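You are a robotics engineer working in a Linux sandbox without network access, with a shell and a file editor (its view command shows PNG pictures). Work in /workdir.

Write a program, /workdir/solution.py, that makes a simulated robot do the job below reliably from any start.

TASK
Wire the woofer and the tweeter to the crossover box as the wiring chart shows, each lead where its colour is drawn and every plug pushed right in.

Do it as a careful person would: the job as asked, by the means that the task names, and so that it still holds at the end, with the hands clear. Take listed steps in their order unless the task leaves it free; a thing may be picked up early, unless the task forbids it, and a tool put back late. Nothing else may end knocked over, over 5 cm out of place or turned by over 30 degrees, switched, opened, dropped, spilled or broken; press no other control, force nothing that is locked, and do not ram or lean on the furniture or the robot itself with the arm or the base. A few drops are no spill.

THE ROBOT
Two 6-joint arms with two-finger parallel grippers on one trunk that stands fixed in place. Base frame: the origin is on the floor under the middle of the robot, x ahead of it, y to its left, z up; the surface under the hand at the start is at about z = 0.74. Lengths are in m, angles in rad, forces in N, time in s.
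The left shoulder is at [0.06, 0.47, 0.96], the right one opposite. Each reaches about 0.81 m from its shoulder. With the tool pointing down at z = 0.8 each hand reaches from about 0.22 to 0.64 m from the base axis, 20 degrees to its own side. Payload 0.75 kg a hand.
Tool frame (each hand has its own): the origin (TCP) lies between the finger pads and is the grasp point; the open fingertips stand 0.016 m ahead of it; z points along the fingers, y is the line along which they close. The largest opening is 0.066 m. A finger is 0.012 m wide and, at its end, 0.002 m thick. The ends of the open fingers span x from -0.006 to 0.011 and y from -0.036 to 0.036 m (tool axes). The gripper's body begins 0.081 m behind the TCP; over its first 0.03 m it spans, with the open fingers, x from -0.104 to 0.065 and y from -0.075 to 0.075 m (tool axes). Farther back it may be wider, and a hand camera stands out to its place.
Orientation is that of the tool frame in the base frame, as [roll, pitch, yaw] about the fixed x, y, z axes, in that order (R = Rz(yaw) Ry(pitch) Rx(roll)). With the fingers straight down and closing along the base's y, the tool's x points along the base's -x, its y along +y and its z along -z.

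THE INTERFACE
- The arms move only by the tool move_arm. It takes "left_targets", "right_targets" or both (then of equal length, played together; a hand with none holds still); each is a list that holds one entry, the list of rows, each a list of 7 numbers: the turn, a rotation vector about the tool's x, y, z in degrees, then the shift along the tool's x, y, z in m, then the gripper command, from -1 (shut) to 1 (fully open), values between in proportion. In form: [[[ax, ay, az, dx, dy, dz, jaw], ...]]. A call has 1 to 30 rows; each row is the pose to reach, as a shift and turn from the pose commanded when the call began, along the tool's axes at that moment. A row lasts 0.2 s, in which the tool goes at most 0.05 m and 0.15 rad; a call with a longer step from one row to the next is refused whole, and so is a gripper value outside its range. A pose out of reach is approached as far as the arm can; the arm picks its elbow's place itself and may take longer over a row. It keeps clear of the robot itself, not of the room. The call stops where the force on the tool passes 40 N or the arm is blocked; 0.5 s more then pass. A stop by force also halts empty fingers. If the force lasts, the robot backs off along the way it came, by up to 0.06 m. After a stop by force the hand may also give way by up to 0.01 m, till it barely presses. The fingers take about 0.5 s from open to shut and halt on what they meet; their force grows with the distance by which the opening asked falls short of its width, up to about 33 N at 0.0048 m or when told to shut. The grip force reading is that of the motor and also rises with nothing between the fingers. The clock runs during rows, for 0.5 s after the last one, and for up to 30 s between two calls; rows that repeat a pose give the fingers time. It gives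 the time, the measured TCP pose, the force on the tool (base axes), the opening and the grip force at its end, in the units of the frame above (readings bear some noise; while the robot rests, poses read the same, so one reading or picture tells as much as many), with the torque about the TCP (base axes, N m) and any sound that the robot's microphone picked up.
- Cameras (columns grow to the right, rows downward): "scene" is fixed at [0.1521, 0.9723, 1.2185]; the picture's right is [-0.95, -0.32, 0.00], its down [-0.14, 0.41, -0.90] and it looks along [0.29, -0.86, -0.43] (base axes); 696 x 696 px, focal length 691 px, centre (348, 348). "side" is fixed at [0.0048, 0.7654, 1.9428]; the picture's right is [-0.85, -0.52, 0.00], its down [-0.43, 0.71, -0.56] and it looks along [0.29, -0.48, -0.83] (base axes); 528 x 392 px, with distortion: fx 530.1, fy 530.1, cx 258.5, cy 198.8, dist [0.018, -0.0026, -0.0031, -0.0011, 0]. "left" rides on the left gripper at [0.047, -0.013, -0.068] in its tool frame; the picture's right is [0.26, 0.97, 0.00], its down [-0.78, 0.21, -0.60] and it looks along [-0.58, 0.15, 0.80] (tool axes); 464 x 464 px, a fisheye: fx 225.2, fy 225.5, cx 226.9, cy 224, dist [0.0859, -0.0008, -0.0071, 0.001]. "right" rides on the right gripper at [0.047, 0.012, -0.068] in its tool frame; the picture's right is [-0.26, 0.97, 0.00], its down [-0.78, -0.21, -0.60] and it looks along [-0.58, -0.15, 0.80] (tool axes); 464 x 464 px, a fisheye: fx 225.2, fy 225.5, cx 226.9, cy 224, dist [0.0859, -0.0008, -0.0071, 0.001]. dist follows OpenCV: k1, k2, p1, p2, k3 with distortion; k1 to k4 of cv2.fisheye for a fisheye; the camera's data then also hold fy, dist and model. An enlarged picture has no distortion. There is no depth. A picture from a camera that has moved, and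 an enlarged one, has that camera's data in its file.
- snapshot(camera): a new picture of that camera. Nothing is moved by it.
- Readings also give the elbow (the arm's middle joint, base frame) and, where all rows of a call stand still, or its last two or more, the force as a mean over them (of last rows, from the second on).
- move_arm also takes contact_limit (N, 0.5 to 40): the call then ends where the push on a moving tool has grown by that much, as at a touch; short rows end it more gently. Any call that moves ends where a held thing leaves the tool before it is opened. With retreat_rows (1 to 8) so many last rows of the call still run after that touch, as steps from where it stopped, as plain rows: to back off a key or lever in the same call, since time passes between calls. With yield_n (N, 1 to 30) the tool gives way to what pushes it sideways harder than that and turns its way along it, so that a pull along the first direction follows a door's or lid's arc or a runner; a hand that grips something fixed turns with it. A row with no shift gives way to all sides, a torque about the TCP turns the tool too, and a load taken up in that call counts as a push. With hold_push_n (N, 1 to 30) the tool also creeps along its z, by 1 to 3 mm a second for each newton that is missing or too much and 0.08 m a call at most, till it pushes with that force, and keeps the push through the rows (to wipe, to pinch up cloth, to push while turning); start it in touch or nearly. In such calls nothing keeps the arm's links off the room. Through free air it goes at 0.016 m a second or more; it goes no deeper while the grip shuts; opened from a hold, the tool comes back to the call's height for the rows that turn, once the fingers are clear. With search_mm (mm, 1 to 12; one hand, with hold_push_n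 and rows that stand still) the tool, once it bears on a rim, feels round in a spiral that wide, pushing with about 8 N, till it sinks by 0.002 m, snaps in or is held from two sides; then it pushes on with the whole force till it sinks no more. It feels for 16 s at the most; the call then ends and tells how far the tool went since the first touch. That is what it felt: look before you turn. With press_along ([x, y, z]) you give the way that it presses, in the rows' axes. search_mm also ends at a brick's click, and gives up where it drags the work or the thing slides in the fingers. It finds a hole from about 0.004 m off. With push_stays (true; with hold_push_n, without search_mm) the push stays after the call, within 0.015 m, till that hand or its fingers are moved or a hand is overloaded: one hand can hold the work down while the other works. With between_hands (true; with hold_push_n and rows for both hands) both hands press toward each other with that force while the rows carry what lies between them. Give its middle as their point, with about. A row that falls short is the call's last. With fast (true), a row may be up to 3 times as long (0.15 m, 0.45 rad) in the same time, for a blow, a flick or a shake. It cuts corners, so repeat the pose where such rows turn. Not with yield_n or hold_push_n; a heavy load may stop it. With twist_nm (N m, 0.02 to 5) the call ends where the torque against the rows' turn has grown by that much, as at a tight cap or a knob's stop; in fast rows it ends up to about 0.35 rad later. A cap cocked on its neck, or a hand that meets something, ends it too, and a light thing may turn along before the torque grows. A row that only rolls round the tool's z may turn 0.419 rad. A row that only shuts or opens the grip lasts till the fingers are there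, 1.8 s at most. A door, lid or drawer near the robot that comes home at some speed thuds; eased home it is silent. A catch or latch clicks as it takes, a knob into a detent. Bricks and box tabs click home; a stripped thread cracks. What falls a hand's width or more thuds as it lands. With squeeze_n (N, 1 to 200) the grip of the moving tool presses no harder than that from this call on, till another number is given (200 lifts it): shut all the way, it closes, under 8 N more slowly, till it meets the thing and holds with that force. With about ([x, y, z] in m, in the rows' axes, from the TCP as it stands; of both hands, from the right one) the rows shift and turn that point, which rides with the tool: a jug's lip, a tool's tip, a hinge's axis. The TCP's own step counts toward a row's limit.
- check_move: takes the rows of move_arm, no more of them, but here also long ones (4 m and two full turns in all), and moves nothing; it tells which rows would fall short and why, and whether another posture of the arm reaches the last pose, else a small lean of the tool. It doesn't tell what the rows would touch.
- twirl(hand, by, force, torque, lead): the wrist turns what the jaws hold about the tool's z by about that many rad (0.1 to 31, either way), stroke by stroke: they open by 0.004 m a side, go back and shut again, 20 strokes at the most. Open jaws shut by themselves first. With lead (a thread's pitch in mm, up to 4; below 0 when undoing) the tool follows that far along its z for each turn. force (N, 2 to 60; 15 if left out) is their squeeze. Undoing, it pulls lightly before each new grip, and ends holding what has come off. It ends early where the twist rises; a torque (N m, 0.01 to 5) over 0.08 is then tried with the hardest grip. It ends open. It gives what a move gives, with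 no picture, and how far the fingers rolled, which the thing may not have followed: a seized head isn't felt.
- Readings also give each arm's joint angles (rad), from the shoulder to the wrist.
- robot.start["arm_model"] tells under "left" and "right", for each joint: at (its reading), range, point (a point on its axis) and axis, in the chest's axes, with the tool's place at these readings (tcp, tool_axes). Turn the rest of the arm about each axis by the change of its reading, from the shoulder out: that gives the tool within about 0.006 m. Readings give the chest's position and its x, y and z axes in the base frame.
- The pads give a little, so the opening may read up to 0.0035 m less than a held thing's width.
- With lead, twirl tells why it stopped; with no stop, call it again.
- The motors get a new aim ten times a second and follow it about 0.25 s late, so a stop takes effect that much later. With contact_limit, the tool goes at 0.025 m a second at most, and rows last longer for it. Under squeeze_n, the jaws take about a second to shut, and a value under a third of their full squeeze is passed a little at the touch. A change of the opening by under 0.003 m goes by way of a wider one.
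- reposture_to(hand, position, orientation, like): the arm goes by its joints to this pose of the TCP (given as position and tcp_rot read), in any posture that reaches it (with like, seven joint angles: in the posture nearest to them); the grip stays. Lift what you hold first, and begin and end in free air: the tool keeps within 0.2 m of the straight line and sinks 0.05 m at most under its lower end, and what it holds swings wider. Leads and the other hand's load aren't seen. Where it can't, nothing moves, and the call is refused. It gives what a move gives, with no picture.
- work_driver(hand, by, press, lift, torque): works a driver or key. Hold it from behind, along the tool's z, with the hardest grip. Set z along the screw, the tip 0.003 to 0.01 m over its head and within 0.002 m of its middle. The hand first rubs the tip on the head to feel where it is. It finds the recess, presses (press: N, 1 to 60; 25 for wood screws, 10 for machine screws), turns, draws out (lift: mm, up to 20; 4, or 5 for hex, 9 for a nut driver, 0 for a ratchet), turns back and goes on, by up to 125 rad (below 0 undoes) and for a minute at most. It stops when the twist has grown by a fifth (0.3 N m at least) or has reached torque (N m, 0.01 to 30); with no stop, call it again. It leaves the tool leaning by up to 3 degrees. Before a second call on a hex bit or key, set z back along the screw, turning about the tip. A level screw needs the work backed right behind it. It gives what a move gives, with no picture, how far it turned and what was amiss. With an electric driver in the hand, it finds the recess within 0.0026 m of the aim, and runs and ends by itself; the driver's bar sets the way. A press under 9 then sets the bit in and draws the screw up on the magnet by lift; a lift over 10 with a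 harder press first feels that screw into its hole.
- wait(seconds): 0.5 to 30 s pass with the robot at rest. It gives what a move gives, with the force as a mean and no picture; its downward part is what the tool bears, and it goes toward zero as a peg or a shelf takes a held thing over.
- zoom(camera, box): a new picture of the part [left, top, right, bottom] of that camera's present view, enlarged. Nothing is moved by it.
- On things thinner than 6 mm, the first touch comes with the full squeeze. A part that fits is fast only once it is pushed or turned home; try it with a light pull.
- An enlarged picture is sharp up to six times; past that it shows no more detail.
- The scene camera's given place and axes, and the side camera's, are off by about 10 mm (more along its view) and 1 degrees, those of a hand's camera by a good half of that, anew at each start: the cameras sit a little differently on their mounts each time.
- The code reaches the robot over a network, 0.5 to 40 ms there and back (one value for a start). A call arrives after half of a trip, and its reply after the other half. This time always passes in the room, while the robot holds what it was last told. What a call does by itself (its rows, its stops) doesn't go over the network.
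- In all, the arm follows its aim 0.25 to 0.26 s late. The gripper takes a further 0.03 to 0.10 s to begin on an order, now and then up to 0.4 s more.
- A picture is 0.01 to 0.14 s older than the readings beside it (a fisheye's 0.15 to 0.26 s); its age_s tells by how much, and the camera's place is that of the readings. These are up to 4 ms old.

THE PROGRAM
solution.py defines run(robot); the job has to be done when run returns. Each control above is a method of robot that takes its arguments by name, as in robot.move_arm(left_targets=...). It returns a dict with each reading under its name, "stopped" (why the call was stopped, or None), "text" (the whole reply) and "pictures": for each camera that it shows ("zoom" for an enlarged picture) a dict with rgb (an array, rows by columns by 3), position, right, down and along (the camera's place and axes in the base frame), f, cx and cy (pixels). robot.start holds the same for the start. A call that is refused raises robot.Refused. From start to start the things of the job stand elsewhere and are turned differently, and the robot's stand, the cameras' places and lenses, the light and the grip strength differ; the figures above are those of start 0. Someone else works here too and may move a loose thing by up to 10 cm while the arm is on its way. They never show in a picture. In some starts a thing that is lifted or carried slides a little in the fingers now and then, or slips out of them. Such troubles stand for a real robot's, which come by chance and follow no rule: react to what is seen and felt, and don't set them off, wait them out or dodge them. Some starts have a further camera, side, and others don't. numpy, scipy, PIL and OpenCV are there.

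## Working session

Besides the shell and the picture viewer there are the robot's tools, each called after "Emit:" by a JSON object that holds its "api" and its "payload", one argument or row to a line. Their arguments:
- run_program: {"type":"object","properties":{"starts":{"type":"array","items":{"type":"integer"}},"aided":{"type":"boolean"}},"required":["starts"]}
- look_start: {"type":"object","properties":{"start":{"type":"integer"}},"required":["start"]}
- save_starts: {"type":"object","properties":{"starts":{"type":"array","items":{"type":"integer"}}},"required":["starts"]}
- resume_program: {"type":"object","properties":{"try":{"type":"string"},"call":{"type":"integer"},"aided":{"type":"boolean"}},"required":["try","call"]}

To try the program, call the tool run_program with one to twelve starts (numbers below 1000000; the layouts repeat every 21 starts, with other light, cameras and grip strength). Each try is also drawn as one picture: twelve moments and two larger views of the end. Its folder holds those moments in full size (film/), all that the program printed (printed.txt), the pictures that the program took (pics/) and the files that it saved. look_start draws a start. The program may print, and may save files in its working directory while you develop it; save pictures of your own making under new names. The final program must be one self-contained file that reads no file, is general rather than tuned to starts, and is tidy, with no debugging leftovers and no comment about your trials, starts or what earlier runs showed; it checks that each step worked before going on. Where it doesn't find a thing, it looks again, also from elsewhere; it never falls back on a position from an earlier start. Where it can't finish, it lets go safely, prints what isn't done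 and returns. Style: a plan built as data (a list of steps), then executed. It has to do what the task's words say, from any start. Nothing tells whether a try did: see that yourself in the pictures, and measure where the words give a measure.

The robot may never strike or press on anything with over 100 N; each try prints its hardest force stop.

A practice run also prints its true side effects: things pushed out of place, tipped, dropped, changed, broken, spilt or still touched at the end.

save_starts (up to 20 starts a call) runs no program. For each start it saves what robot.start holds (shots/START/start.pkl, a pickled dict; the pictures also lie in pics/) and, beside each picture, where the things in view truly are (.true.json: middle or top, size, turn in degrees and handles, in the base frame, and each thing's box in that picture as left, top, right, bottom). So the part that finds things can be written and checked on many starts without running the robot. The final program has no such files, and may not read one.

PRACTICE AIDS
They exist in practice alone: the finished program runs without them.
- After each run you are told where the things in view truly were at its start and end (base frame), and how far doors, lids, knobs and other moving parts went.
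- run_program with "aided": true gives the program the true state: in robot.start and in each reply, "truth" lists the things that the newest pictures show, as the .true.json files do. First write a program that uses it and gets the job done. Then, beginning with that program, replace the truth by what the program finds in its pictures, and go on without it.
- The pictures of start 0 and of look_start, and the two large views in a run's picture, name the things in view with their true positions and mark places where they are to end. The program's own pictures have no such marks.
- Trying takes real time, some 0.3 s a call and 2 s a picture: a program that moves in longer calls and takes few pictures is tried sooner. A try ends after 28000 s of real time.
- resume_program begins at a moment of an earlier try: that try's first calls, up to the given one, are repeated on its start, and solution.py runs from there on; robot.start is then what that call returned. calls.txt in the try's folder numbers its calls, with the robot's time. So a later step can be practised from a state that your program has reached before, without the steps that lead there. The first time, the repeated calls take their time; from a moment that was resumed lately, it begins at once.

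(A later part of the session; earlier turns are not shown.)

```bash
cd /workdir/dev; sed -n 280,415p d_job.py
```

```text
    def seek_pair(self, view, own, reach):
        """The pose in a view of the pair with this number, within reach of where it was; None if it does not show."""
        pair, near, view = self.pairs[own], reach < 0.01, copy(view)
        plugs = self.plugged_solids()
        if self.hold:
            in_hand = [apply(self.hold.arm.tool @ self.hold.plug, solid) for solid in PLUG_SOLIDS]
            view.hidden = view.hidden + hull_mask(view, in_hand, 2)
        if near:
            view.hidden = view.hidden + hull_mask(view, plugs, 2)
        steps = span(reach, 1.5 * MM if near else 2.5 * MM)
        moves = grid(steps, steps, span(2 * MM * near, 2 * MM), span(0 if near else min(8 * reach, 0.4), 5 * DEG))
        poses = np.array([pair @ level(move[:3], move[3]) for move in moves])
        scores = pair_scores(view, poses)
        if reach > 0.1 and own in CROSSOVER:
            scores += 0.5 * pair_scores(view, poses @ inv(pair) @ self.pairs[3 - own])
        guess = poses[np.argmax(scores)]
        if not near:
            view.hidden = view.hidden + hull_mask(view, [apply(guess @ inv(pair), solid) for solid in plugs])
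        fit = fit_pair(view, guess, [5 * MM, 5 * MM, 2 * MM, 0.5 * DEG, 0.5 * DEG, 2 * DEG])
        note("fit", what="pair", fits=[(fit.pose, fit.points, fit.good, fit.seen)], change=np.r_[(inv(pair) @ fit.pose)[:3, 3], turn_of(inv(pair) @ fit.pose)], share=fit.share, cov=fit.covariance, score=scores.max(), pose=fit.pose, index=own)  #DEV
        plain = fit.share > 0.6 and fit.good.sum() >= (22 if fit.share >= 0.85 else 45)
        as_known = fit.share > 0.4 and fit.good.sum() >= 22 and scores.max() > 0.35 and apart(pair, fit.pose) < 2 * MM
        within = np.abs(apply(inv(pair), fit.pose[:3, 3])).max() < reach + 4 * MM
        return fit.pose if (plain and within) or as_known else None

    def sight_pair(self, arm, index):
        """Finds the pair with this socket again, from farther off if need be, and goes with it if it has moved."""
        own = index // 2
        stand = inv(upright(self.pairs[own])) @ arm.tool
        for back, reach, size in ((0, 8 * MM, 0.125), (0.015, 20 * MM, 0.18), (0.1, 0.11, 0.36), (0.01, 8 * MM, 0.14)):
            pair = self.pairs[own]
            if back:
                arm.travel(shifted(upright(pair) @ stand, (-back, 0, min(back, 0.04))), CLEAR)
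            view = arm.look(apply(pair, (-0.008, 0, -0.008)), size)
            found = self.seek_pair(view, own, reach)
            if found is not None:
                if own in CROSSOVER:
                    self.pairs[3 - own] = upright(found) @ inv(upright(pair)) @ self.pairs[3 - own]
                self.pairs[own] = found
                if reach < 0.1:
                    return view
        raise Trouble(f"the socket {NAMES[index]} is not in sight")

    def measure_gap(self, view, index):
        """Notes how much of the pin still shows at a socket, or that no plug is in it. Its lead may pull it askew."""
        view.hidden += hull_mask(view, [apply(self.socket(index), ring(0, 12.5))])
        seated, depths = self.socket(index) @ SEATED, np.arange(-14, 2) * MM
        fit = track_plug(view, self.chart[index], seated, grid(depths, [0], [0]), [(0, 0, 0)],
                         [10 * MM, 0.4 * MM, 0.4 * MM, 10 * DEG, 1.5 * DEG, 1.5 * DEG], pin=False)
        if fit.share < 0.85:
            askew = track_plug(view, self.chart[index], seated, grid(depths, span(3 * MM, MM), [0]),
                               grid([0], [0], span(8 * DEG, 4 * DEG)),
                               [10 * MM, 2 * MM, 0.4 * MM, 10 * DEG, 1.5 * DEG, 5 * DEG], pin=False)
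            fit = askew if askew.share > fit.share + 0.08 else fit
        note("fit", what="gap", fits=[(fit.pose, fit.points, fit.good, fit.seen)], change=fit.change, share=fit.share, index=index)  #DEV
        if fit.share > 0.55:
            self.gaps[index] = max(0, -fit.change[0])
        elif fit.share < 0.3 or self.sticks_out(index):
            self.gaps.pop(index, None)

    def inspect(self, *indices):
        """Looks at sockets of one pair from above."""
        hold = easiest(self.socket_holds(indices[0]))
        spot = self.socket(indices[0]) @ pose(turn=(hold.lean, 0, 0)) @ SEATED @ inv(hold.plug)
        aside = np.mean([self.socket(index)[:3, 3] for index in indices], 0) - self.socket(indices[0])[:3, 3]
        self.use(hold.arm).travel(shifted(spot, aside + (-0.006, 0, 0.07)), CLEAR, FULL_OPENING)
        view = self.sight_pair(hold.arm, indices[0])
        for index in indices:
            self.measure_gap(view, index)

    # ------------------------------------------------------------ taking a plug

    def look_down(self, taker, plug, aside):
        """Looks at the table about a plug from above and so far to its side, with the hand that is to take it if it can."""
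        facing = level(plug[:3, 3], np.clip(yaw_of(plug), -0.7, 0.7))
        spots = [(arm, facing @ hand_pose((-0.08 * pitch, aside, 0.115), pitch=pitch), pitch)
                 for arm in self.arms for pitch in np.array([16, 26, 37]) * DEG]
        arm, spot, _ = min(spots, key=lambda s: s[0].strain(s[1]) + 0.7 * (s[0] is not taker) + s[2] ** 2)
        note("down", strain=arm.strain(spot), aside=aside, plug=plug)  #DEV
        if arm.strain(spot) < 4:
            self.use(arm).travel(spot, CLEAR, FULL_OPENING)
            self.note_plugs(arm.look(plug[:3, 3], 0.26), [colour for colour in COLOURS if self.open_sockets(colour)])

    def come_over(self, index):
        """Brings a hand over the plug for a socket, and gives the plug's pose as seen from there."""
        colour, holds = self.chart[index], self.socket_holds(index)
        for _ in range(4):
            plug = self.plug_for(index)
            taker = self.best_hold(plug, holds).arm
            self.loose = {c: [(min(score, LIKELY), T) for score, T in found if apart(T, plug) > 0.05]
                          for c, found in self.loose.items()}
            for aside in (0, 0.07, -0.07):
                self.look_down(taker, plug, aside)
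                if len(self.ends(colour)) == 2:
                    break
            if all(apart(T, plug) > 0.03 for _, T in self.loose[colour]):
                self.missed.append(plug)
            elif len(self.loose[colour]) == len(self.open_sockets(colour)) and apart(self.plug_for(index), plug) < 0.03:
                return self.plug_for(index)
        raise Trouble(f"the {colour} plug could not be made out")

    def follow_plug(self, arm, colour, plug, reach):
        """The pose of a plug on the table, and its view from close by. It may lie tilted, turned or under another lead."""
        view = arm.look(plug[:3, 3], 0.075 + 2 * reach)
        near = (grid(span(reach, MM), span(reach, MM), [0]), grid([0], [0], span(9 * DEG, 3 * DEG)),
                [reach, reach, 1.2 * MM, 3 * DEG, 1.5 * DEG, 6 * DEG])
        fit = track_plug(view, colour, plug, *near)
        if fit.share < 0.75:
            wide = track_plug(view, colour, lying(plug), grid(span(12 * MM, 1.5 * MM), span(12 * MM, 1.5 * MM), [0, 4 * MM]),
                              grid([0], span(14 * DEG, 7 * DEG), span(30 * DEG, 5 * DEG)),
                              [12 * MM, 12 * MM, 3 * MM, 3 * DEG, 10 * DEG, 20 * DEG])
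            fit = wide if wide.share > fit.share + 0.08 else fit
        if fit.share < 0.62:
            between_leads = copy(view)
            between_leads.hidden = view.hidden + cv2.dilate(other_leads(view, colour), np.ones((7, 7), np.uint8))
            covered = track_plug(between_leads, colour, plug, *near)
            fit = covered if covered.share > 0.65 and covered.good.sum() >= 9 else fit
        note("fit", what="follow", fits=[(fit.pose, fit.points, fit.good, fit.seen)], share=fit.share, change=fit.change, pose=fit.pose, colour=colour)  #DEV
        if fit.share < 0.5:
            raise Trouble(f"the {colour} plug is not where it lay")
        return fit.pose, view

    def way_back(self, view, plug, index):
        """The shift that gets a plug out from under other leads, short of pulling on a finished one behind the fingers."""
        length = np.clip(plug[0, 3] - self.socket(index)[0, 3] + 0.21, 0, 0.048)
        pixels = view.project(apply(plug, grid(span(36 * MM, MM), [0], [4 * MM])))
        for colour in COLOURS:
            slack = CABLE_LENGTH - sum(apart(plug, end @ pose((-0.025, 0, 0))) for end in self.ends(colour))
            shows = np.nan_to_num(sample(view.tint(colour) * (view.hidden < 0.5), pixels))
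            if not self.open_sockets(colour) and slack > 0 and shows[:36].max() >= max(0.5, shows[36:].max()):
                length = min(length, max(0, slack - 0.03) / 1.6)
        return -length * (plug[:3, 0] if plug[0, 0] > 0.5 else np.eye(3)[0])

    def grasp(self, plug, hold):
        """Takes a plug off the table. The fingers come down shut, so that no other lead gets between them."""
```

```bash
cd /workdir/dev; cat c_bench.py; cat b_arm.py
```

```text
# ---------------------------------------------------------------- the boxes


def upright(T):
    """The pose of a pair of sockets, set level and at its known height."""
    return level([*T[:2, 3], TABLE + SOCKET_HEIGHT], yaw_of(T))


class Sighting:
    """A pair of sockets as one arm saw it."""

    def __init__(self, arm, fit):
        self.arm, self.read, self.from_tool = arm, arm.read, inv(arm.tool) @ fit.pose
        self.distance = np.linalg.norm(self.from_tool[:3, 3])
        floor = np.diag(np.r_[[0.5 * MM] * 3, [0.15 * DEG] * 3] ** 2)
        self.weight = np.linalg.cholesky(np.linalg.inv(fit.covariance + floor)).T

    @property
    def pose(self):
        return self.arm.forward(self.read + self.arm.offsets)[0] @ self.from_tool


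def group_sightings(sightings):
    """The sightings in groups of one pair each, from left to right. The nearest ones found the groups."""
    groups = []
    for sighting in sorted(sightings, key=lambda s: s.distance):
        gaps = [abs(group[0].pose[1, 3] - sighting.pose[1, 3]) for group in groups]
        if min(gaps, default=1) < 0.06:
            groups[np.argmin(gaps)].append(sighting)
        elif min(gaps, default=1) > 0.08 and sighting.distance < 0.33 and len(groups) < 4:
            groups.append([sighting])
    return sorted(groups, key=lambda group: -group[0].pose[1, 3])


def calibrate(arms, sightings):
    """Sets the joints' offsets so that all sightings agree; gives the pairs from left to right."""
    groups = group_sightings(sightings)
    weights = np.array([s.weight for group in groups for s in group])

    def unpack(x):
        for arm, offsets in zip(arms, x[:12].reshape(2, 6)):
            arm.offsets = offsets
        return [level([px, py, TABLE + SOCKET_HEIGHT], yaw) for px, py, yaw in x[12:].reshape(-1, 3)]

    def misses(x):
        gaps = np.array([inv(pair) @ s.pose for pair, group in zip(unpack(x), groups) for s in group])
        gaps = np.c_[gaps[:, :3, 3], Rotation.from_matrix(gaps[:, :3, :3]).as_rotvec()]
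        return np.r_[np.einsum("nij,nj->ni", weights, gaps).ravel(), x[:12] / 0.03]

    first = [arm.offsets for arm in arms] + [[*g[0].pose[:2, 3], yaw_of(g[0].pose)] for g in groups]
    return unpack(least_squares(misses, np.concatenate(first), x_scale=0.01, loss="soft_l1", f_scale=2, ftol=1e-3).x)


# ---------------------------------------------------------------- holds and leads

CABLE_LENGTH = 0.33
AJAR = 25 * MM
SEATED = pose((-FRONT, 0, 0))
HAND_BODY = MM * np.array([[x, side * y, -81] for x, y in ((-104, 25), (-20, 75), (20, 75), (65, 25)) for side in (1, -1)])


@dataclass
class Hold:
    """How the plug for a socket is taken and held."""
    cost: float
    arm: Arm
    index: int
    taken: np.ndarray  # its pose in the tool frame as meant; plug is that as last seen
    lean: float = 0.0  # its roll in the socket
    skew: float = 0.0  # how far the shutting fingers turn it on the table
    opening: float = AJAR

    def __post_init__(self):
        self.plug = self.taken

    def tool_at(self, plug):
        return plug @ pose(turn=(0, 0, self.skew)) @ inv(self.taken)


def easiest(holds):
    return min(holds, key=lambda hold: hold.cost)


def plug_in_hand(pitch, back=2 * MM):
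    """A plug's pose in the frame of a tool that takes it from the table at this pitch, so far behind its middle."""
    pad = np.array([3.4 * MM, 0, 16 * MM - (5.6 * MM - 5.2 * MM * np.sin(pitch)) / np.cos(pitch)])
    return pose(pad) @ inv(hand_pose((-back, 0, 0), pitch=pitch))


def squared_up(plug):
    """A plug's pose in the tool frame once the shut fingers have set it straight."""
    return pose(plug[:3, 3] * [1, 0, 1]) @ inv(hand_pose((0, 0, 0), pitch=np.arctan2(plug[2, 0], -plug[0, 0])))


def lying(T):
    """The pose of a plug, set flat on the table."""
    return level([*T[:2, 3], TABLE + HALF_WIDTH], yaw_of(T))


def hand_points(tool, opening):
    """Points all over the fingers and the body of a hand."""
    fingers = finger_solids(tool, opening)
    between_corners = [(share * solid[:, None] + (1 - share) * solid[None]).reshape(-1, 3)
                       for solid in fingers[:2] for share in (0.15, 0.3, 0.45)]
    return np.concatenate([*between_corners, *fingers[2:], apply(tool, HAND_BODY)])


def room_by_plugs(points, plugs):
    """The least distance from these points to the barrels of these plugs."""
    gaps = [1.0]
    for plug in plugs:
        x, y, z = apply(inv(plug), points).T
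        gaps.append(np.linalg.norm([x - np.clip(x, -0.016, 0.011), y, z], axis=0).min() - HALF_WIDTH)
    return min(gaps)


def lead_line(first, second):
    """Where a lead with its plugs at these poses will lie, seen from above."""
    t = np.linspace(0, 1, 60)[:, None]
    weights = np.c_[(1 - t) ** 3, 3 * t * (1 - t) ** 2, 3 * t ** 2 * (1 - t), t ** 3]
    for bulge in np.arange(0.035, 0.3, 0.005):
        knots = [apply(T, (-back, 0, 0)) for T, back in ((first, 0.025), (first, bulge), (second, bulge), (second, 0.025))]
        cable = weights @ knots
        if np.linalg.norm(np.diff(cable, axis=0), axis=1).sum() > CABLE_LENGTH - 0.01:
            break
    plugs = [apply(T, np.outer(span(25 * MM, 5 * MM), (1, 0, 0))) for T in (first, second)]
    return np.concatenate([cable, *plugs])[:, :2]


def wiring_order(chart, lies, goals):
    """The sockets in the order in which the leads get least in the way of the plugs still to be taken."""
    ends = {colour: [index for index in range(8) if chart[index] == colour] for colour in COLOURS}

    @cache
    def hindrance(index, colour, placed):
        line = lead_line(*(goals[end] if end in placed else lies[end] for end in ends[colour]))
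        nearest = np.linalg.norm(line - lies[index][:2, 3], axis=1).min()
        return len(placed) * np.exp(-(nearest / 0.035) ** 2) if placed else 0.5 * np.exp(-(nearest / 0.015) ** 2)

    @cache
    def best(done):
        choices = []
        for rank, index in enumerate(sorted(set(range(8)) - done)):
            cost = 0.02 * rank + sum(hindrance(index, colour, done & frozenset(ends[colour]))
                                     for colour in COLOURS if colour != chart[index])
            for twin in set(ends[chart[index]]) - done - {index}:
                uncrossed = (goals[index][1, 3] - lies[twin][1, 3]) * np.sign(twin - index)
                cost += 3 * max(0, apart(goals[index], lies[twin]) - 0.22) + 1.5 * np.clip(1 - uncrossed / 0.06, 0, 1.5)
            later, order = best(done | {index})
            choices.append((cost + later, [index] + order))
        return min(choices, default=(0, []))

    return best(frozenset())[1]


# ---------------------------------------------------------------- an arm

JOINTS = [0, 1, 3, 4, 5, 6]
FRICTION = np.array([2.5, 16, 6.5, 2, 3, 2]) * 1e-3
FRICTION_TORQUES = np.array([0.5, 1.8, 2.1, 0.25, 1.4, 0.1])
STIFFNESS = np.array([170, 265, 300, 70, 150, 30])
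FULL_OPENING = 66 * MM
WRIST = 0.2
HAND_DOWN = np.diag([-1.0, 1, -1, 1])


def hand_pose(position, yaw=0.0, pitch=0.0, lean=0.0):
    """The fingers down, then pitched ahead, leant about the heading, and turned to it."""
    return level(position, yaw) @ pose(turn=(lean, 0, 0)) @ pose(turn=(0, -pitch, 0)) @ HAND_DOWN


def shifted(T, by):
    return pose(by) @ T


def drawn_up(tool, height):
    """The tool, drawn back along its fingers till it is that much higher."""
    return tool @ pose((0, 0, height / tool[2, 2]))


def jaw_for(opening):
    return float(min(1, 2 * opening / FULL_OPENING - 1))


def between(start, goal, pace, turn_pace):
    """Even steps from start (left out) to goal."""
    shift, turn = goal[:3, 3] - start[:3, 3], turn_of(inv(start) @ goal)
    count = max(1, int(np.ceil(max(np.linalg.norm(shift) / pace, np.linalg.norm(turn) / turn_pace))))
    return [shifted(start @ pose(turn=turn * k / count), shift * k / count) for k in range(1, count + 1)]


class Arm:
    """An arm with its camera. Poses are the tool's true ones, as far as the joints' offsets are known."""

    def __init__(self, robot, side):
        self.robot, self.side = robot, side
        self.outward = 1 if side == "left" else -1
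        model, chest = robot.start["arm_model"][side], np.array(robot.start["chest position"])
        self.zero = np.array(model["at"])[JOINTS]
        self.limits = np.array(model["range"])[JOINTS]
        self.points = np.array(model["point"])[JOINTS] + chest
        self.axes = unit(np.array(model["axis"])[JOINTS])
        self.tool_zero = pose(model["tcp"] + chest, Rotation.from_matrix(np.transpose(model["tool_axes"])).as_rotvec())
        turn = Rotation.from_euler("xyz", [-36.6, 0, 90 - 14.8 * self.outward], degrees=True)
        self.mount = pose(MM * np.array([47.4, -12.5 * self.outward, -67.5]), turn.as_rotvec())
        self.lens = View(robot.start["pictures"][side], np.eye(4))
        self.offsets = np.zeros(6)
        self.sag = np.zeros(6)
        self.friction = FRICTION.copy()
        self.heading = np.zeros(6)
        self.jaw = 1.0
        self.take(robot.start)
        self.command = self.read_pose

    def forward(self, angles):
        """The tool's pose at these joint angles, and its Jacobian."""
        T, axes, points = np.eye(4), [], []
        for axis, point, angle in zip(self.axes, self.points, angles - self.zero):
            axes.append(T[:3, :3] @ axis)
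            points.append(apply(T, point))
            link = pose(turn=axis * angle)
            link[:3, 3] = point - link[:3, :3] @ point
            T = T @ link
        T = T @ self.tool_zero
        return T, np.r_[np.cross(axes, T[:3, 3] - points).T, np.transpose(axes)]

    def inverse(self, goal, angles):
        """The joint angles for a pose, sought from the given ones."""
        for _ in range(30):
            T, slope = self.forward(angles)
            miss = np.r_[goal[:3, 3] - T[:3, 3], turn_of(goal @ inv(T))]
            if np.abs(miss).max() < 1e-5:
                break
            step = np.linalg.solve(slope.T @ slope + 1e-5 * np.eye(6), slope.T @ miss)
            angles = angles + step / max(1, np.abs(step).max() / 0.4)
        return angles

    def take(self, reply):
        self.reply = reply
        turn = Rotation.from_euler("xyz", reply[self.side + "_tcp_rot"])
        self.read_pose = pose(reply[self.side + "_position"], turn.as_rotvec())
        self.read = self.inverse(self.read_pose, np.array(reply[self.side + "_joint angles"])[JOINTS])
        self.opening = reply[self.side + "_grip_width"]

    @property
    def tool(self):
        return self.forward(self.read + self.offsets)[0]

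    @property
    def force(self):
        return np.array(self.reply.get(self.side + "_mean force", self.reply[self.side + "_wrist_force"]))

    @property
    def tug(self):
        """How hard something pulls at the tool, beyond what the joints' friction can show."""
        slope = self.forward(self.read)[1].T / FRICTION_TORQUES[:, None]
        shares = slope @ np.r_[self.force, self.reply[self.side + "_torque"]]
        return np.linalg.norm(np.linalg.pinv(slope[:, :3]) @ (shares - np.clip(shares, -1, 1)))

    def send(self, commands, rest=0):
        """Plays commanded poses, then rests for so many rows."""
        path = [self.command]
        for command in commands:
            path += between(path[-1], command, 0.045, 0.135)
        path = path[1:] + path[-1:] * rest
        for first in range(0, len(path), 30):
            steps = [inv(self.command) @ T for T in path[first:first + 30]]
            rows = [[*(turn_of(T) / DEG).tolist(), *T[:3, 3].tolist(), self.jaw] for T in steps]
            self.take(self.robot.move_arm(**{self.side + "_targets": [rows]}))
            self.command = self.command @ steps[-1]
            note("send", side=self.side, command=self.command, read=self.read, reply=self.reply, n=len(rows))  #DEV
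            if self.reply["stopped"]:
                self.command, self.heading = self.read_pose, np.zeros(6)
                raise Trouble(f"the {self.side} arm {self.reply['stopped']}")
            if "out of reach" in self.reply["text"]:
                self.command = self.forward(self.read + self.sag + self.heading * self.friction)[0]
                raise Trouble(f"the {self.side} arm fell short")

    def orders(self, goals, pace):
        """The commands that lead through the goals, each joint led by as much as friction holds it back."""
        angles, at, commands = self.read + self.offsets, self.tool, []
        for goal in goals:
            for T in between(at, goal, pace, max(3 * pace, 0.03)):
                before, angles = angles, self.inverse(T, angles)
                self.heading = np.where(np.abs(angles - before) > 4e-4, np.sign(angles - before), self.heading)
                led = angles - self.offsets + self.sag + self.heading * self.friction
                commands.append(self.forward(np.clip(led, *(self.limits + (0.03, -0.03)).T))[0])
            at = goal
        return commands

    def go(self, *goals, opening=None, pace=0.03, rest=2, gain=1.0, free=True):
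        """Moves along straight lines through the goals, and learns that share of how far the joints lag."""
        if opening is not None:
            self.jaw = jaw_for(opening)
        heading, read = self.heading, self.read
        self.send(self.orders(goals, pace), rest)
        if free and abs(self.force[2]) > 13:
            what = "bears on something" if self.force[2] > 0 else "is held down"
            self.relax(self.sag)
            raise Trouble(f"the {self.side} hand {what}")
        lag = self.inverse(self.command, self.read) - self.read
        short = (lag - self.sag) * self.heading - self.friction
        if np.abs(self.read - read).max() < 0.03:
            learnt = self.friction + (heading * self.heading < 0) * short * [0.1, 0.4, 0.2, 0.1, 0.1, 0.1]
            self.friction = np.clip(learnt, FRICTION / 2, FRICTION * 1.6)
        self.sag = self.sag + gain * (lag - self.heading * self.friction - self.sag)
        note("go", side=self.side, goal=goals[-1], tool=self.tool, heading=self.heading, lag=lag, friction=self.friction, want=self.inverse(goals[-1], self.read + self.offsets) - self.offsets, read=self.read, sag=self.sag)  #DEV

    def give_way(self, load):
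        """Eases the joints' lead by as much as takes this load off the tool."""
        self.sag = self.sag + self.forward(self.read)[1][:3].T @ load / STIFFNESS

    def relax(self, sag):
        """Stops pressing: the arm stays where it is, with the sag that it had in free air."""
        self.sag, self.heading = sag, np.zeros(6)
        self.send([self.forward(self.read + sag)[0]], 1)

    def posture(self, goal):
        """The joint angles for a pose, with the elbow up and the wrist bent down."""
        way = apply(goal, (0, 0, -WRIST)) - self.points[1]
        waist = -self.outward * np.arctan2(way[1], way[0])
        roll = waist + self.outward * np.arctan2(-goal[0, 1], goal[1, 1])
        angles = self.inverse(goal, np.array([waist, 0.3, 1.5, 0, 1.1, roll]))
        return (angles + np.pi) % (2 * np.pi) - np.pi

    def strain(self, goal):
        """0 for a pose that the arm takes with ease, over 1 for one that it should not try."""
        stretch = (np.linalg.norm(apply(goal, (0, 0, -WRIST)) - self.points[1]) - 0.55) / 0.045
        if stretch > 1.3:
            return (2 * stretch) ** 2
        angles = self.posture(goal) - self.offsets
        room = np.minimum(angles - self.limits[:, 0], self.limits[:, 1] - angles).min()
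        return max(0, stretch, (0.5 - angles[4]) / 0.35, (0.3 - room) / 0.25, (0.13 - room) / 0.05) ** 2

    def route(self, goal, height):
        """The poses that lead up to that height and across to above the goal, turning the way that the joints can."""
        start = self.tool
        first, last = (shifted(T, (0, 0, max(0, height - T[2, 3]))) for T in (start, goal))
        goals = [first]
        if np.linalg.norm(turn_of(inv(start) @ goal)) > 0.6:
            for share in (0.25, 0.5, 0.75):
                goals.append(self.forward((self.read + self.offsets) * (1 - share) + self.posture(last) * share)[0])
                goals[-1][:3, 3] = first[:3, 3] * (1 - share) + last[:3, 3] * share
        return goals + [last]

    def travel(self, goal, height, opening=None, rest=2):
        """Goes up to that height, across, and down to the goal."""
        goals = self.route(goal, height)
        if apart(self.tool, goals[-1]) > 0.1 and goal[2, 3] < height - 0.02:
            self.go(*goals, opening=opening, rest=1)
            goals = []
        self.go(*goals, goal, opening=opening, rest=rest)

    def grip(self, opening):
        self.jaw = jaw_for(opening)
        self.send([self.command], 2)

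    def look(self, at=None, size=0.0):
        """A new view from the hand's camera, enlarged to size about a point if one is given."""
        place = self.tool @ self.mount
        if at is None:
            picture = self.robot.snapshot(camera=self.side)["pictures"][self.side]
        else:
            half = np.clip(self.lens.focal[0] * size / 2 / np.linalg.norm(at - place[:3, 3]), 40, 150)
            middle = np.clip(self.lens.pixels(apply(inv(place), at)), half, len(self.lens.rgb) - half)
            box = np.r_[middle - half, middle + half].round().astype(int).tolist()
            picture = self.robot.zoom(camera=self.side, box=box)["pictures"]["zoom"]
        view = View(picture, place)
        view.hidden += hull_mask(view, finger_solids(self.tool, self.opening), 1)
        note("look", side=self.side, view=view, tool=self.tool, read=self.read, opening=self.opening, mount=self.mount, offsets=self.offsets)  #DEV
        return view
```

```bash
cd /workdir/dev; python3 tl.py 030_start267 2>&1 | cut -c1-220 | head -120
```

```text
0 t=0 the hand cameras
4 t=8 the boxes
32 t=50 the chart
35 t=59 the leads
49 t=100 the red plug in LOW +
    52 hold left cost 0.23 lean -10 pitch 21 skew 0 op 25 at [427. 166.] 17
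    73-88 run->[-2.4 -1.1  0.8] push n=12 end [17.5 -0.1 -0. ] F [-14.   4.   2.] minFx -14 owed 10.1
    93 gap 2  0.95 [ -0.1  -0.1   0.  -11.8   0.2   0.1]
93 t=158 the black plug in woofer -
    95 hold left cost 0.09 lean -0 pitch 16 skew 0 op 25 at [378.  36.] 22
    106 follow  black 0.65 [2.4 4.1 0.2 0.4 0.4 0.5]
    122-137 run->[-1.6 -0.   0.7] push n=12 end [17.9 -0.1 -0.1] F [-14.   1.   2.] minFx -14 owed 10.6
    142 gap 1  0.83 [-0.2  0.2  0.1  2.6 -0.   0.7]
142 t=215 the red plug in woofer +
    150 hold left cost 0.09 lean -0 pitch 16 skew 0 op 25 at [353. 141.] 30
    160 TROUBLE the red plug in woofer +: another lead has got between the fingers with the red plug
    161 lay [315. 120. 791.] -> [441. 210.]
172 t=270 the red plug in woofer +
    174 hold left cost 0.09 lean -0 pitch 16 skew 0 op 25 at [430. 218.] 0
    193-207 run->[-3.8  0.8 -0.9] push n=11 end [17.4 -0.1 -0. ] F [-12.  -1.   1.] minFx -12 owed 6.3
    212 gap 0  1.00 [-0.2  0.   0.   0.4  0.1  0.1]
212 t=317 the black plug in LOW -
    222 hold left cost 0.58 lean -20 pitch 21 skew 0 op 25 at [371.  98.] -76
    230 follow  black 0.68 [ -1.1  -0.9   4.8  -0.9 -10.   -2.3]
    247-262 run->[-0.6  0.5  0.6] push n=12 end [18.3 -0.8 -0.6] F [-16.   5.   3.] minFx -16 owed 11.1
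    267 gap 3  0.95 [ 0.2  0.1  0.  -3.7  0.   0.6]
267 t=410 the yellow plug in HIGH +
    270 hold right cost 0.09 lean 0 pitch 16 skew 0 op 25 at [ 440. -109.] -14
    289-303 run->[-1.9  0.5 -0.3] push n=11 end [18.4  0.5 -0. ] F [-15.  -4.   3.] minFx -15 owed 7.2
    308 gap 4  0.92 [-0.1  0.1 -0.   2.1  0.1 -1. ]
308 t=464 the blue plug in HIGH -
    310 hold right cost 0.34 lean 0 pitch 16 skew -12 op 25 at [ 424. -345.] 14
    333-346 run->[-1.3 -0.7  0.6] push n=10 end [18.5 -0.1 -0.3] F [-13.  -2.  -0.] minFx -13 owed 5.2
    351 gap 5  0.98 [-0.1  0.1 -0.1 -0.2 -0.1 -1. ]
351 t=514 the yellow plug in tweeter -
    353 hold right cost 0.09 lean 0 pitch 16 skew 0 op 25 at [ 422. -186.] -21
    375-389 run->[-1.8  0.8  0.4] push n=11 end [18.5 -0.1 -0.8] F [-17.  -0.   4.] minFx -17 owed 7.2
    394 gap 7  0.95 [ 0.1  0.1 -0.   1.   0.  -0.4]
394 t=563 the blue plug in tweeter +
    402 hold right cost 0.09 lean 0 pitch 16 skew 0 op 25 at [ 402. -296.] -52
    412 hold  blue 0.51 [ 0.4  0.   0.8  1.9  1.6 -0. ]
    412 TROUBLE the blue plug in tweeter +: another lead has got between the fingers with the blue plug
    413 lay [ 403. -296.  789.] -> [ 445. -266.]
422 t=608 the blue plug in tweeter +
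    424 hold right cost 0.09 lean 0 pitch 16 skew 0 op 25 at [ 445. -272.] -26
    428 follow  blue 0.50 [-2.6 -4.1  1.9  1.6 -1.  -3.4]
    428 TROUBLE the blue plug in tweeter +: the blue plug is not where it lay
430 t=622 the blue plug in tweeter +
    432 hold right cost 0.00 lean 0 pitch 3 skew 0 op 25 at [ 441. -273.] -29
    439 follow  blue 0.55 [ 4.3 -2.  -1.5 -3.5 -0.1 -1. ]
    441 follow  blue 0.67 [-1.6  0.3  0.5  0.8 -0.8  0.3]
    443 lay [ 395. -248.  800.] -> [ 445. -218.]
    452 hold right cost 0.09 lean 0 pitch 16 skew 0 op 25 at [ 436. -220.] -19
    472-487 run->[-2.4  0.1  0.6] push n=12 end [18.2 -0.1  0.5] F [-18.  -1.   2.] minFx -18 owed 9.4
    492 gap 6  1.00 [ 0.  -0.1  0.   1.8  0.2  0.3]
492 t=700 a look at tweeter
    494 gap 6  0.98 [ 0.  -0.1  0.  -2.1  0.2  0.7]
    494 gap 7  0.89 [ 0.2 -0.1  0.   0.8 -0.1 -0.8]
494 t=702 a look at HIGH
    496 gap 4  0.97 [ 0.1 -0.1  0.  -1.2  0.1  0.6]
    496 gap 5  0.85 [ 0.2  0.   0.  17.6 -0.1 -0.3]
496 t=705 a look at LOW
    499 gap 2  0.00 [ 0. -0. -0.  0.  0.  0.]
    499 gap 3  0.80 [ 0.   0.4 -0.1 -0.1  0.   0.3]
499 t=716 a look at woofer
    501 gap 0  0.94 [ 0.  -0.1 -0.  -4.  -0.2  0.4]
    501 gap 1  0.90 [-0.  -0.   0.   0.8  0.1  0.1]
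501 t=720 the red plug in LOW +
    509 hold left cost 3.20 lean 0 pitch 37 skew 0 op 25 at [495. -53.] -64
    515 STOP stopped in row 4 (left hand): the force on the tool passed its limit at 40 N (the readings are from 
    515 TROUBLE the red plug in LOW +: the left arm stopped in row 4 (left hand): the force on the tool passed its limit at 40 N (the readings are from after the stop
517 t=755 the red plug in LOW +
    519 hold left cost 2.70 lean 0 pitch 37 skew 0 op 25 at [501. -54.] -58
    528 STOP stopped in row 4 (left hand): the force on the tool passed its limit at 40 N (the readings are from 
    528 TROUBLE the red plug in LOW +: the left arm stopped in row 4 (left hand): the force on the tool passed its limit at 40 N (the readings are from after the stop
530 t=774 the red plug in LOW +
    532 hold left cost 0.37 lean 0 pitch 26 skew 0 op 25 at [494. -48.] -55
    546 STOP stopped in row 1 (left hand): the force on the tool passed its limit at 40 N (the readings are from 
    546 TROUBLE the red plug in LOW +: the left arm stopped in row 1 (left hand): the force on the tool passed its limit at 40 N (the readings are from after the stop
    548 lay [482. -34. 745.] -> [423. -64.]
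560 t=811 the red plug in LOW +
    569 hold right cost 0.00 lean 0 pitch 3 skew 0 op 25 at [407. -92.] -89
    581 lay [350. -95. 793.] -> [401. -35.]
    593 hold left cost 0.27 lean -10 pitch 21 skew 0 op 25 at [410. -56.] -40
    614-628 run->[-1.9 -0.9  0.9] push n=11 end [18.  -0.6 -0.3] F [-14.   3.   3.] minFx -14 owed 7.6
    633 gap 2  1.00 [  0.1  -0.1   0.1 -11.3   0.2   0.3]
633 t=917 the black plug in woofer -
633 t=917 the red plug in woofer +
633 t=917 the black plug in LOW -
633 t=917 the yellow plug in HIGH +
633 t=917 the blue plug in HIGH -
633 t=917 the yellow plug in tweeter -
633 t=917 the blue plug in tweeter +
633 t=917 a look at tweeter
    636 gap 6  1.00 [ 0.1 -0.  -0.  -2.1  0.3  0.7]
    636 gap 7  0.92 [-0.  -0.1  0.   3.9 -0.  -0.5]
636 t=925 a look at HIGH
    638 gap 4  0.97 [ 0.   0.   0.1 -1.1  0.1  0.2]
    638 gap 5  0.91 [ 0.2 -0.  -0.   5.1 -0.2 -0.2]
638 t=929 a look at LOW
    641 gap 2  0.93 [ -0.1  -0.1   0.  -15.   -0.    0.5]
    641 gap 3  0.93 [-0.3  0.   0.  -2.3  0.  -0.5]
641 t=938 a look at woofer
    643 gap 0  0.97 [ 0.1 -0.   0.  -4.5 -0.1  0.4]
    643 gap 1  0.83 [  0.   -0.1  -0.  -27.8   0.1   0.3]
643 t=941 the hands clear
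t 945.4
```

```bash
cd /workdir/dev; python3 show.py 030_start267 93,142,150:172,212:270,499 6 260; ls /workdir/runs | tail -15; ls /workdir/runs/030_start267 /workdir/runs/030_start267/film
```

```text
029_start1018
029_start1020
029_start1021
030_start215
030_start217
030_start222
030_start223
030_start225
030_start230
030_start233
030_start238
030_start244
030_start246
030_start254
030_start267
/workdir/runs/030_start267:
calls.txt
film
film.png
log.pkl
pics
printed.txt
solution.py

/workdir/runs/030_start267/film:
00_0s.png
01_45s.png
02_86s.png
03_116s.png
04_165s.png
05_236s.png
06_332s.png
07_464s.png
08_637s.png
09_749s.png
10_880s.png
11_945s.pngTraceback (most recent call last):
  File "/workdir/dev/show.py", line 12, in <module>
    a,b=sel.split(':'); a=int(a or 0); b=int(b or 10**6)
    ^^^
ValueError: too many values to unpack (expected 2)
```

View /workdir/tmp/m.jpg

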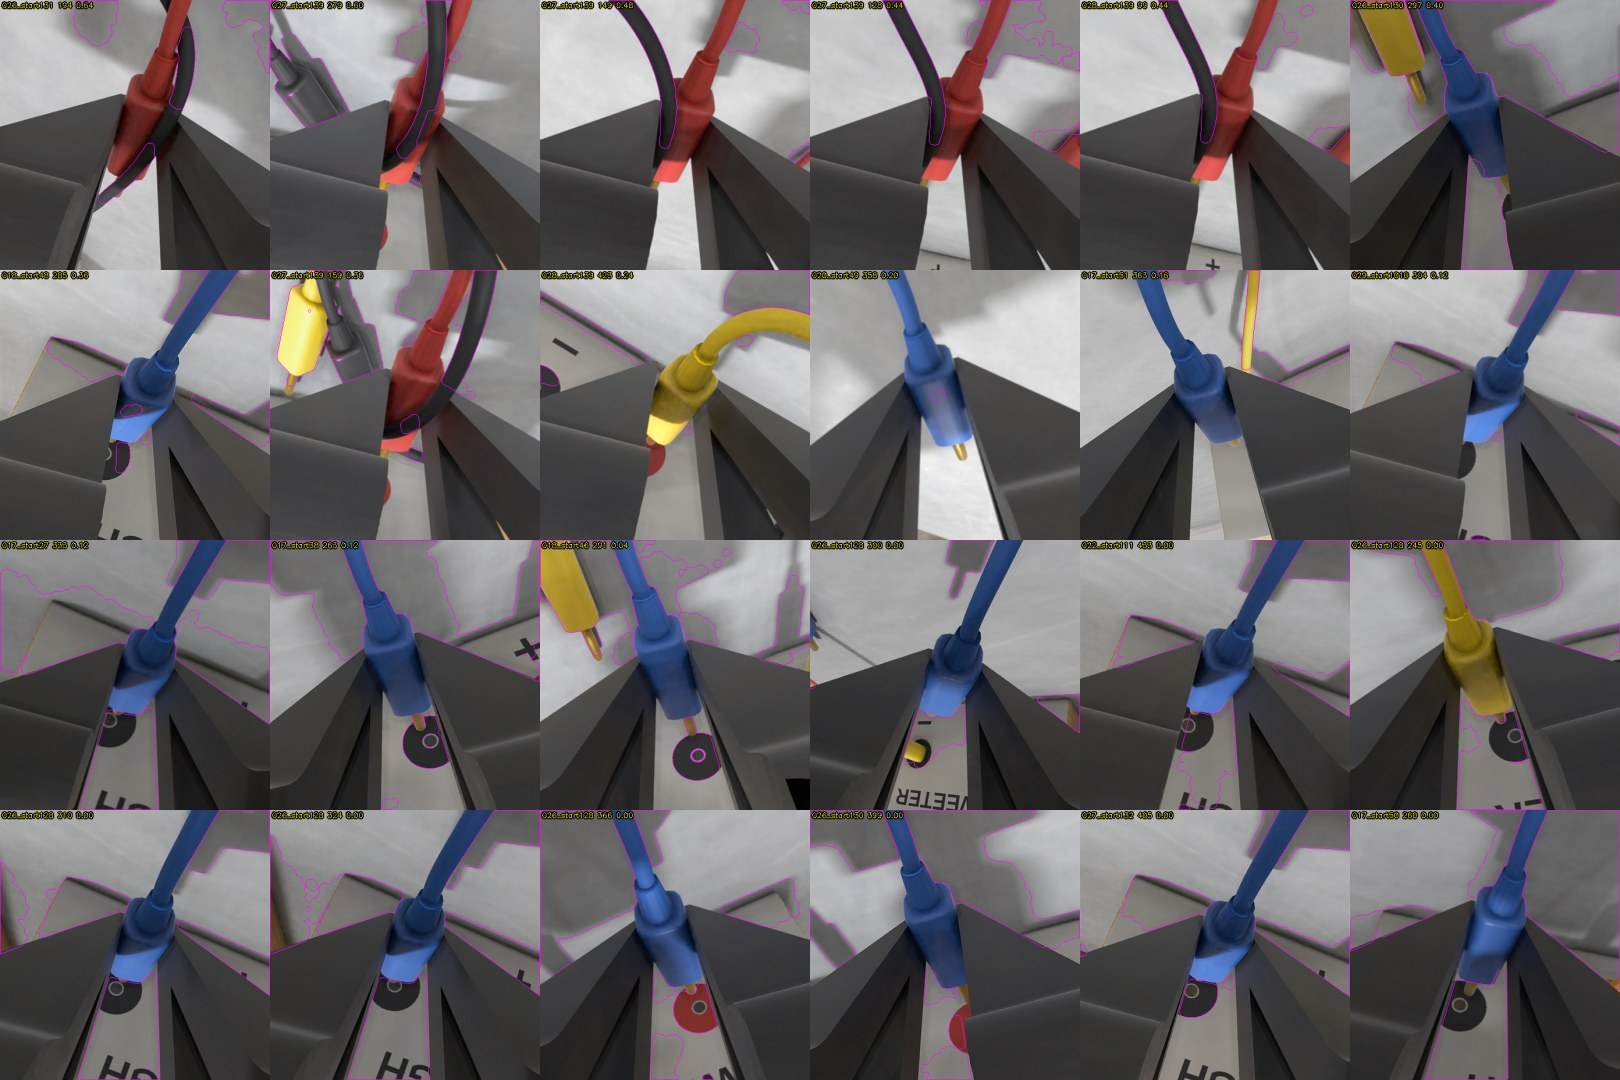

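```bash
cd /workdir/dev; python3 show.py 030_start267 210:272 6 270
```

```text
13 pictures
```

View /workdir/tmp/m.jpg

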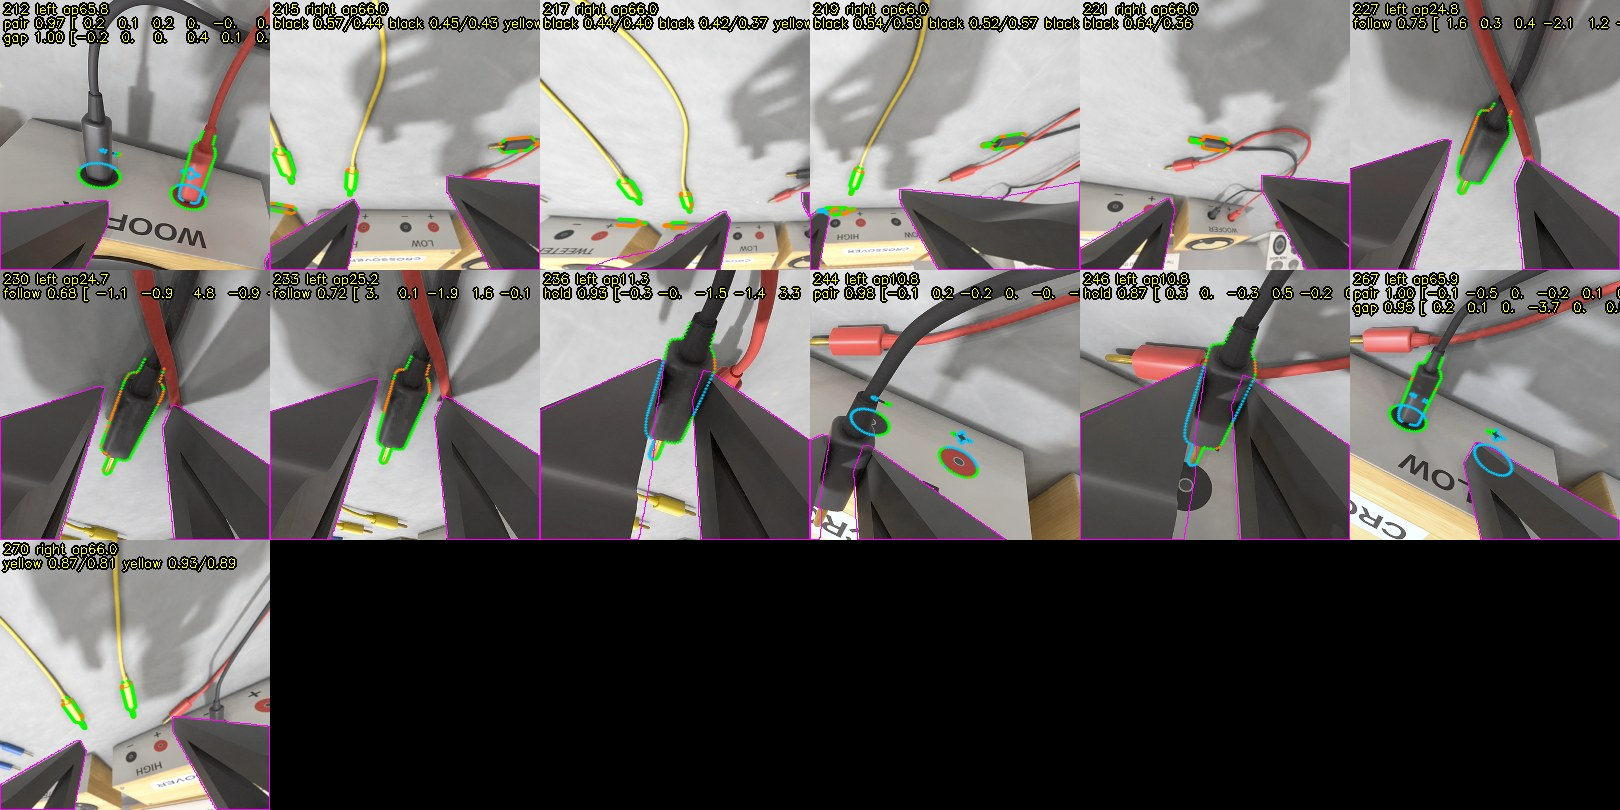

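```bash
cd /workdir/dev; python3 show.py 030_start267 92:196 6 270; python3 tl.py 030_start267 142 195 full | cut -c1-200 | grep -v "^ *[0-9]* go" | head -80
```

```text
24 pictures
    142 pair 0  0.97 [ 0.5 -0.1  0.1  0.1  0.1  0. ]
    142 gap 1  0.83 [-0.2  0.2  0.1  2.6 -0.   0.7]
142 t=215 the red plug in woofer +
    144 plugs [('black', np.float64(0.39), array([366., 152.]), -173), ('black', np.float64(0.5), array([485., 172.]), -178), ('black', np.float64(0.51), array([503., 241.]), 90)]
    146 plugs [('black', np.float64(0.43), array([509.,  34.]), -84)]
    148 plugs [('red', np.float64(0.82), array([353., 141.]), 30), ('black', np.float64(0.51), array([429., 164.]), -2), ('black', np.float64(0.48), array([506., 242.]), 90), ('black', np.float64(0.39
    150 plugs [('red', np.float64(0.94), array([353., 141.]), 30), ('red', np.float64(0.86), array([457.,  23.]), -15), ('black', np.float64(0.53), array([487., 167.]), -176), ('black', np.float64(0.5
    150 hold left cost 0.09 lean -0 pitch 16 skew 0 op 25 at [353. 141.] 30
    154 follow  red 0.95 [-0.6  0.3  0.8 -5.2  1.1  0.1]
    157 follow  red 0.97 [ 0.1 -0.3 -0.1 -0.2  0.   0.1]
    160 hold  red 0.85 [-0.  -0.1  0.   0.1 -0.1  0.4]
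    160 TROUBLE the red plug in woofer +: another lead has got between the fingers with the red plug
    161 lay [315. 120. 791.] -> [441. 210.]
    162 tug 0.5 [ 1.4  1.1 -2.9]
    163 tug 0.0 [ 3.2 -4.  -1.5]
    164 tug 0.0 [ 3.6 -4.3 -2.1]
    165 tug 0.0 [-3.7  3.1  1.4]
    166 tug 0.0 [-3.9  2.8  1.3]
172 t=270 the red plug in woofer +
    174 plugs [('red', np.float64(0.97), array([430., 218.]), 0), ('black', np.float64(0.58), array([486., 171.]), 1), ('black', np.float64(0.41), array([397., 231.]), 29), ('black', np.float64(0.41),
    174 hold left cost 0.09 lean -0 pitch 16 skew 0 op 25 at [430. 218.] 0
    178 follow  red 1.00 [-0.  -0.2  0.6 -2.6  1.2  0.1]
    181 follow  red 1.00 [-0.2 -0.  -0.2 -0.2  0.1  0.2]
    184 hold  red 0.98 [-0.1 -0.1  0.2 -1.1  0.1  0.6]
    185 tug 0.0 [-1.6  1.5 -4. ]
    186 tug 0.0 [-0.3  0.2 -3.9]
    187 tug 0.0 [-3.5  3.9 -0.3]
    188 tug 0.0 [-3.8  3.5  0.1]
    190 pair 0  0.95 [-0.2  0.2 -0.3  0.1  0.   0. ]
    192 hold  red 0.98 [-0.1 -0.1  0.1 -0.9  0.1  0.7]
      193 run [-13.8   0.2   0.4] [-4.6  2.5  1.4] 0
      194 run [-8.3  0.5  0.6] [-4.5  3.4  0.8] 0
      195 run [-4.3  0.6  0.2] [-4.4  3.4  0.9] 0
t 945.4
```

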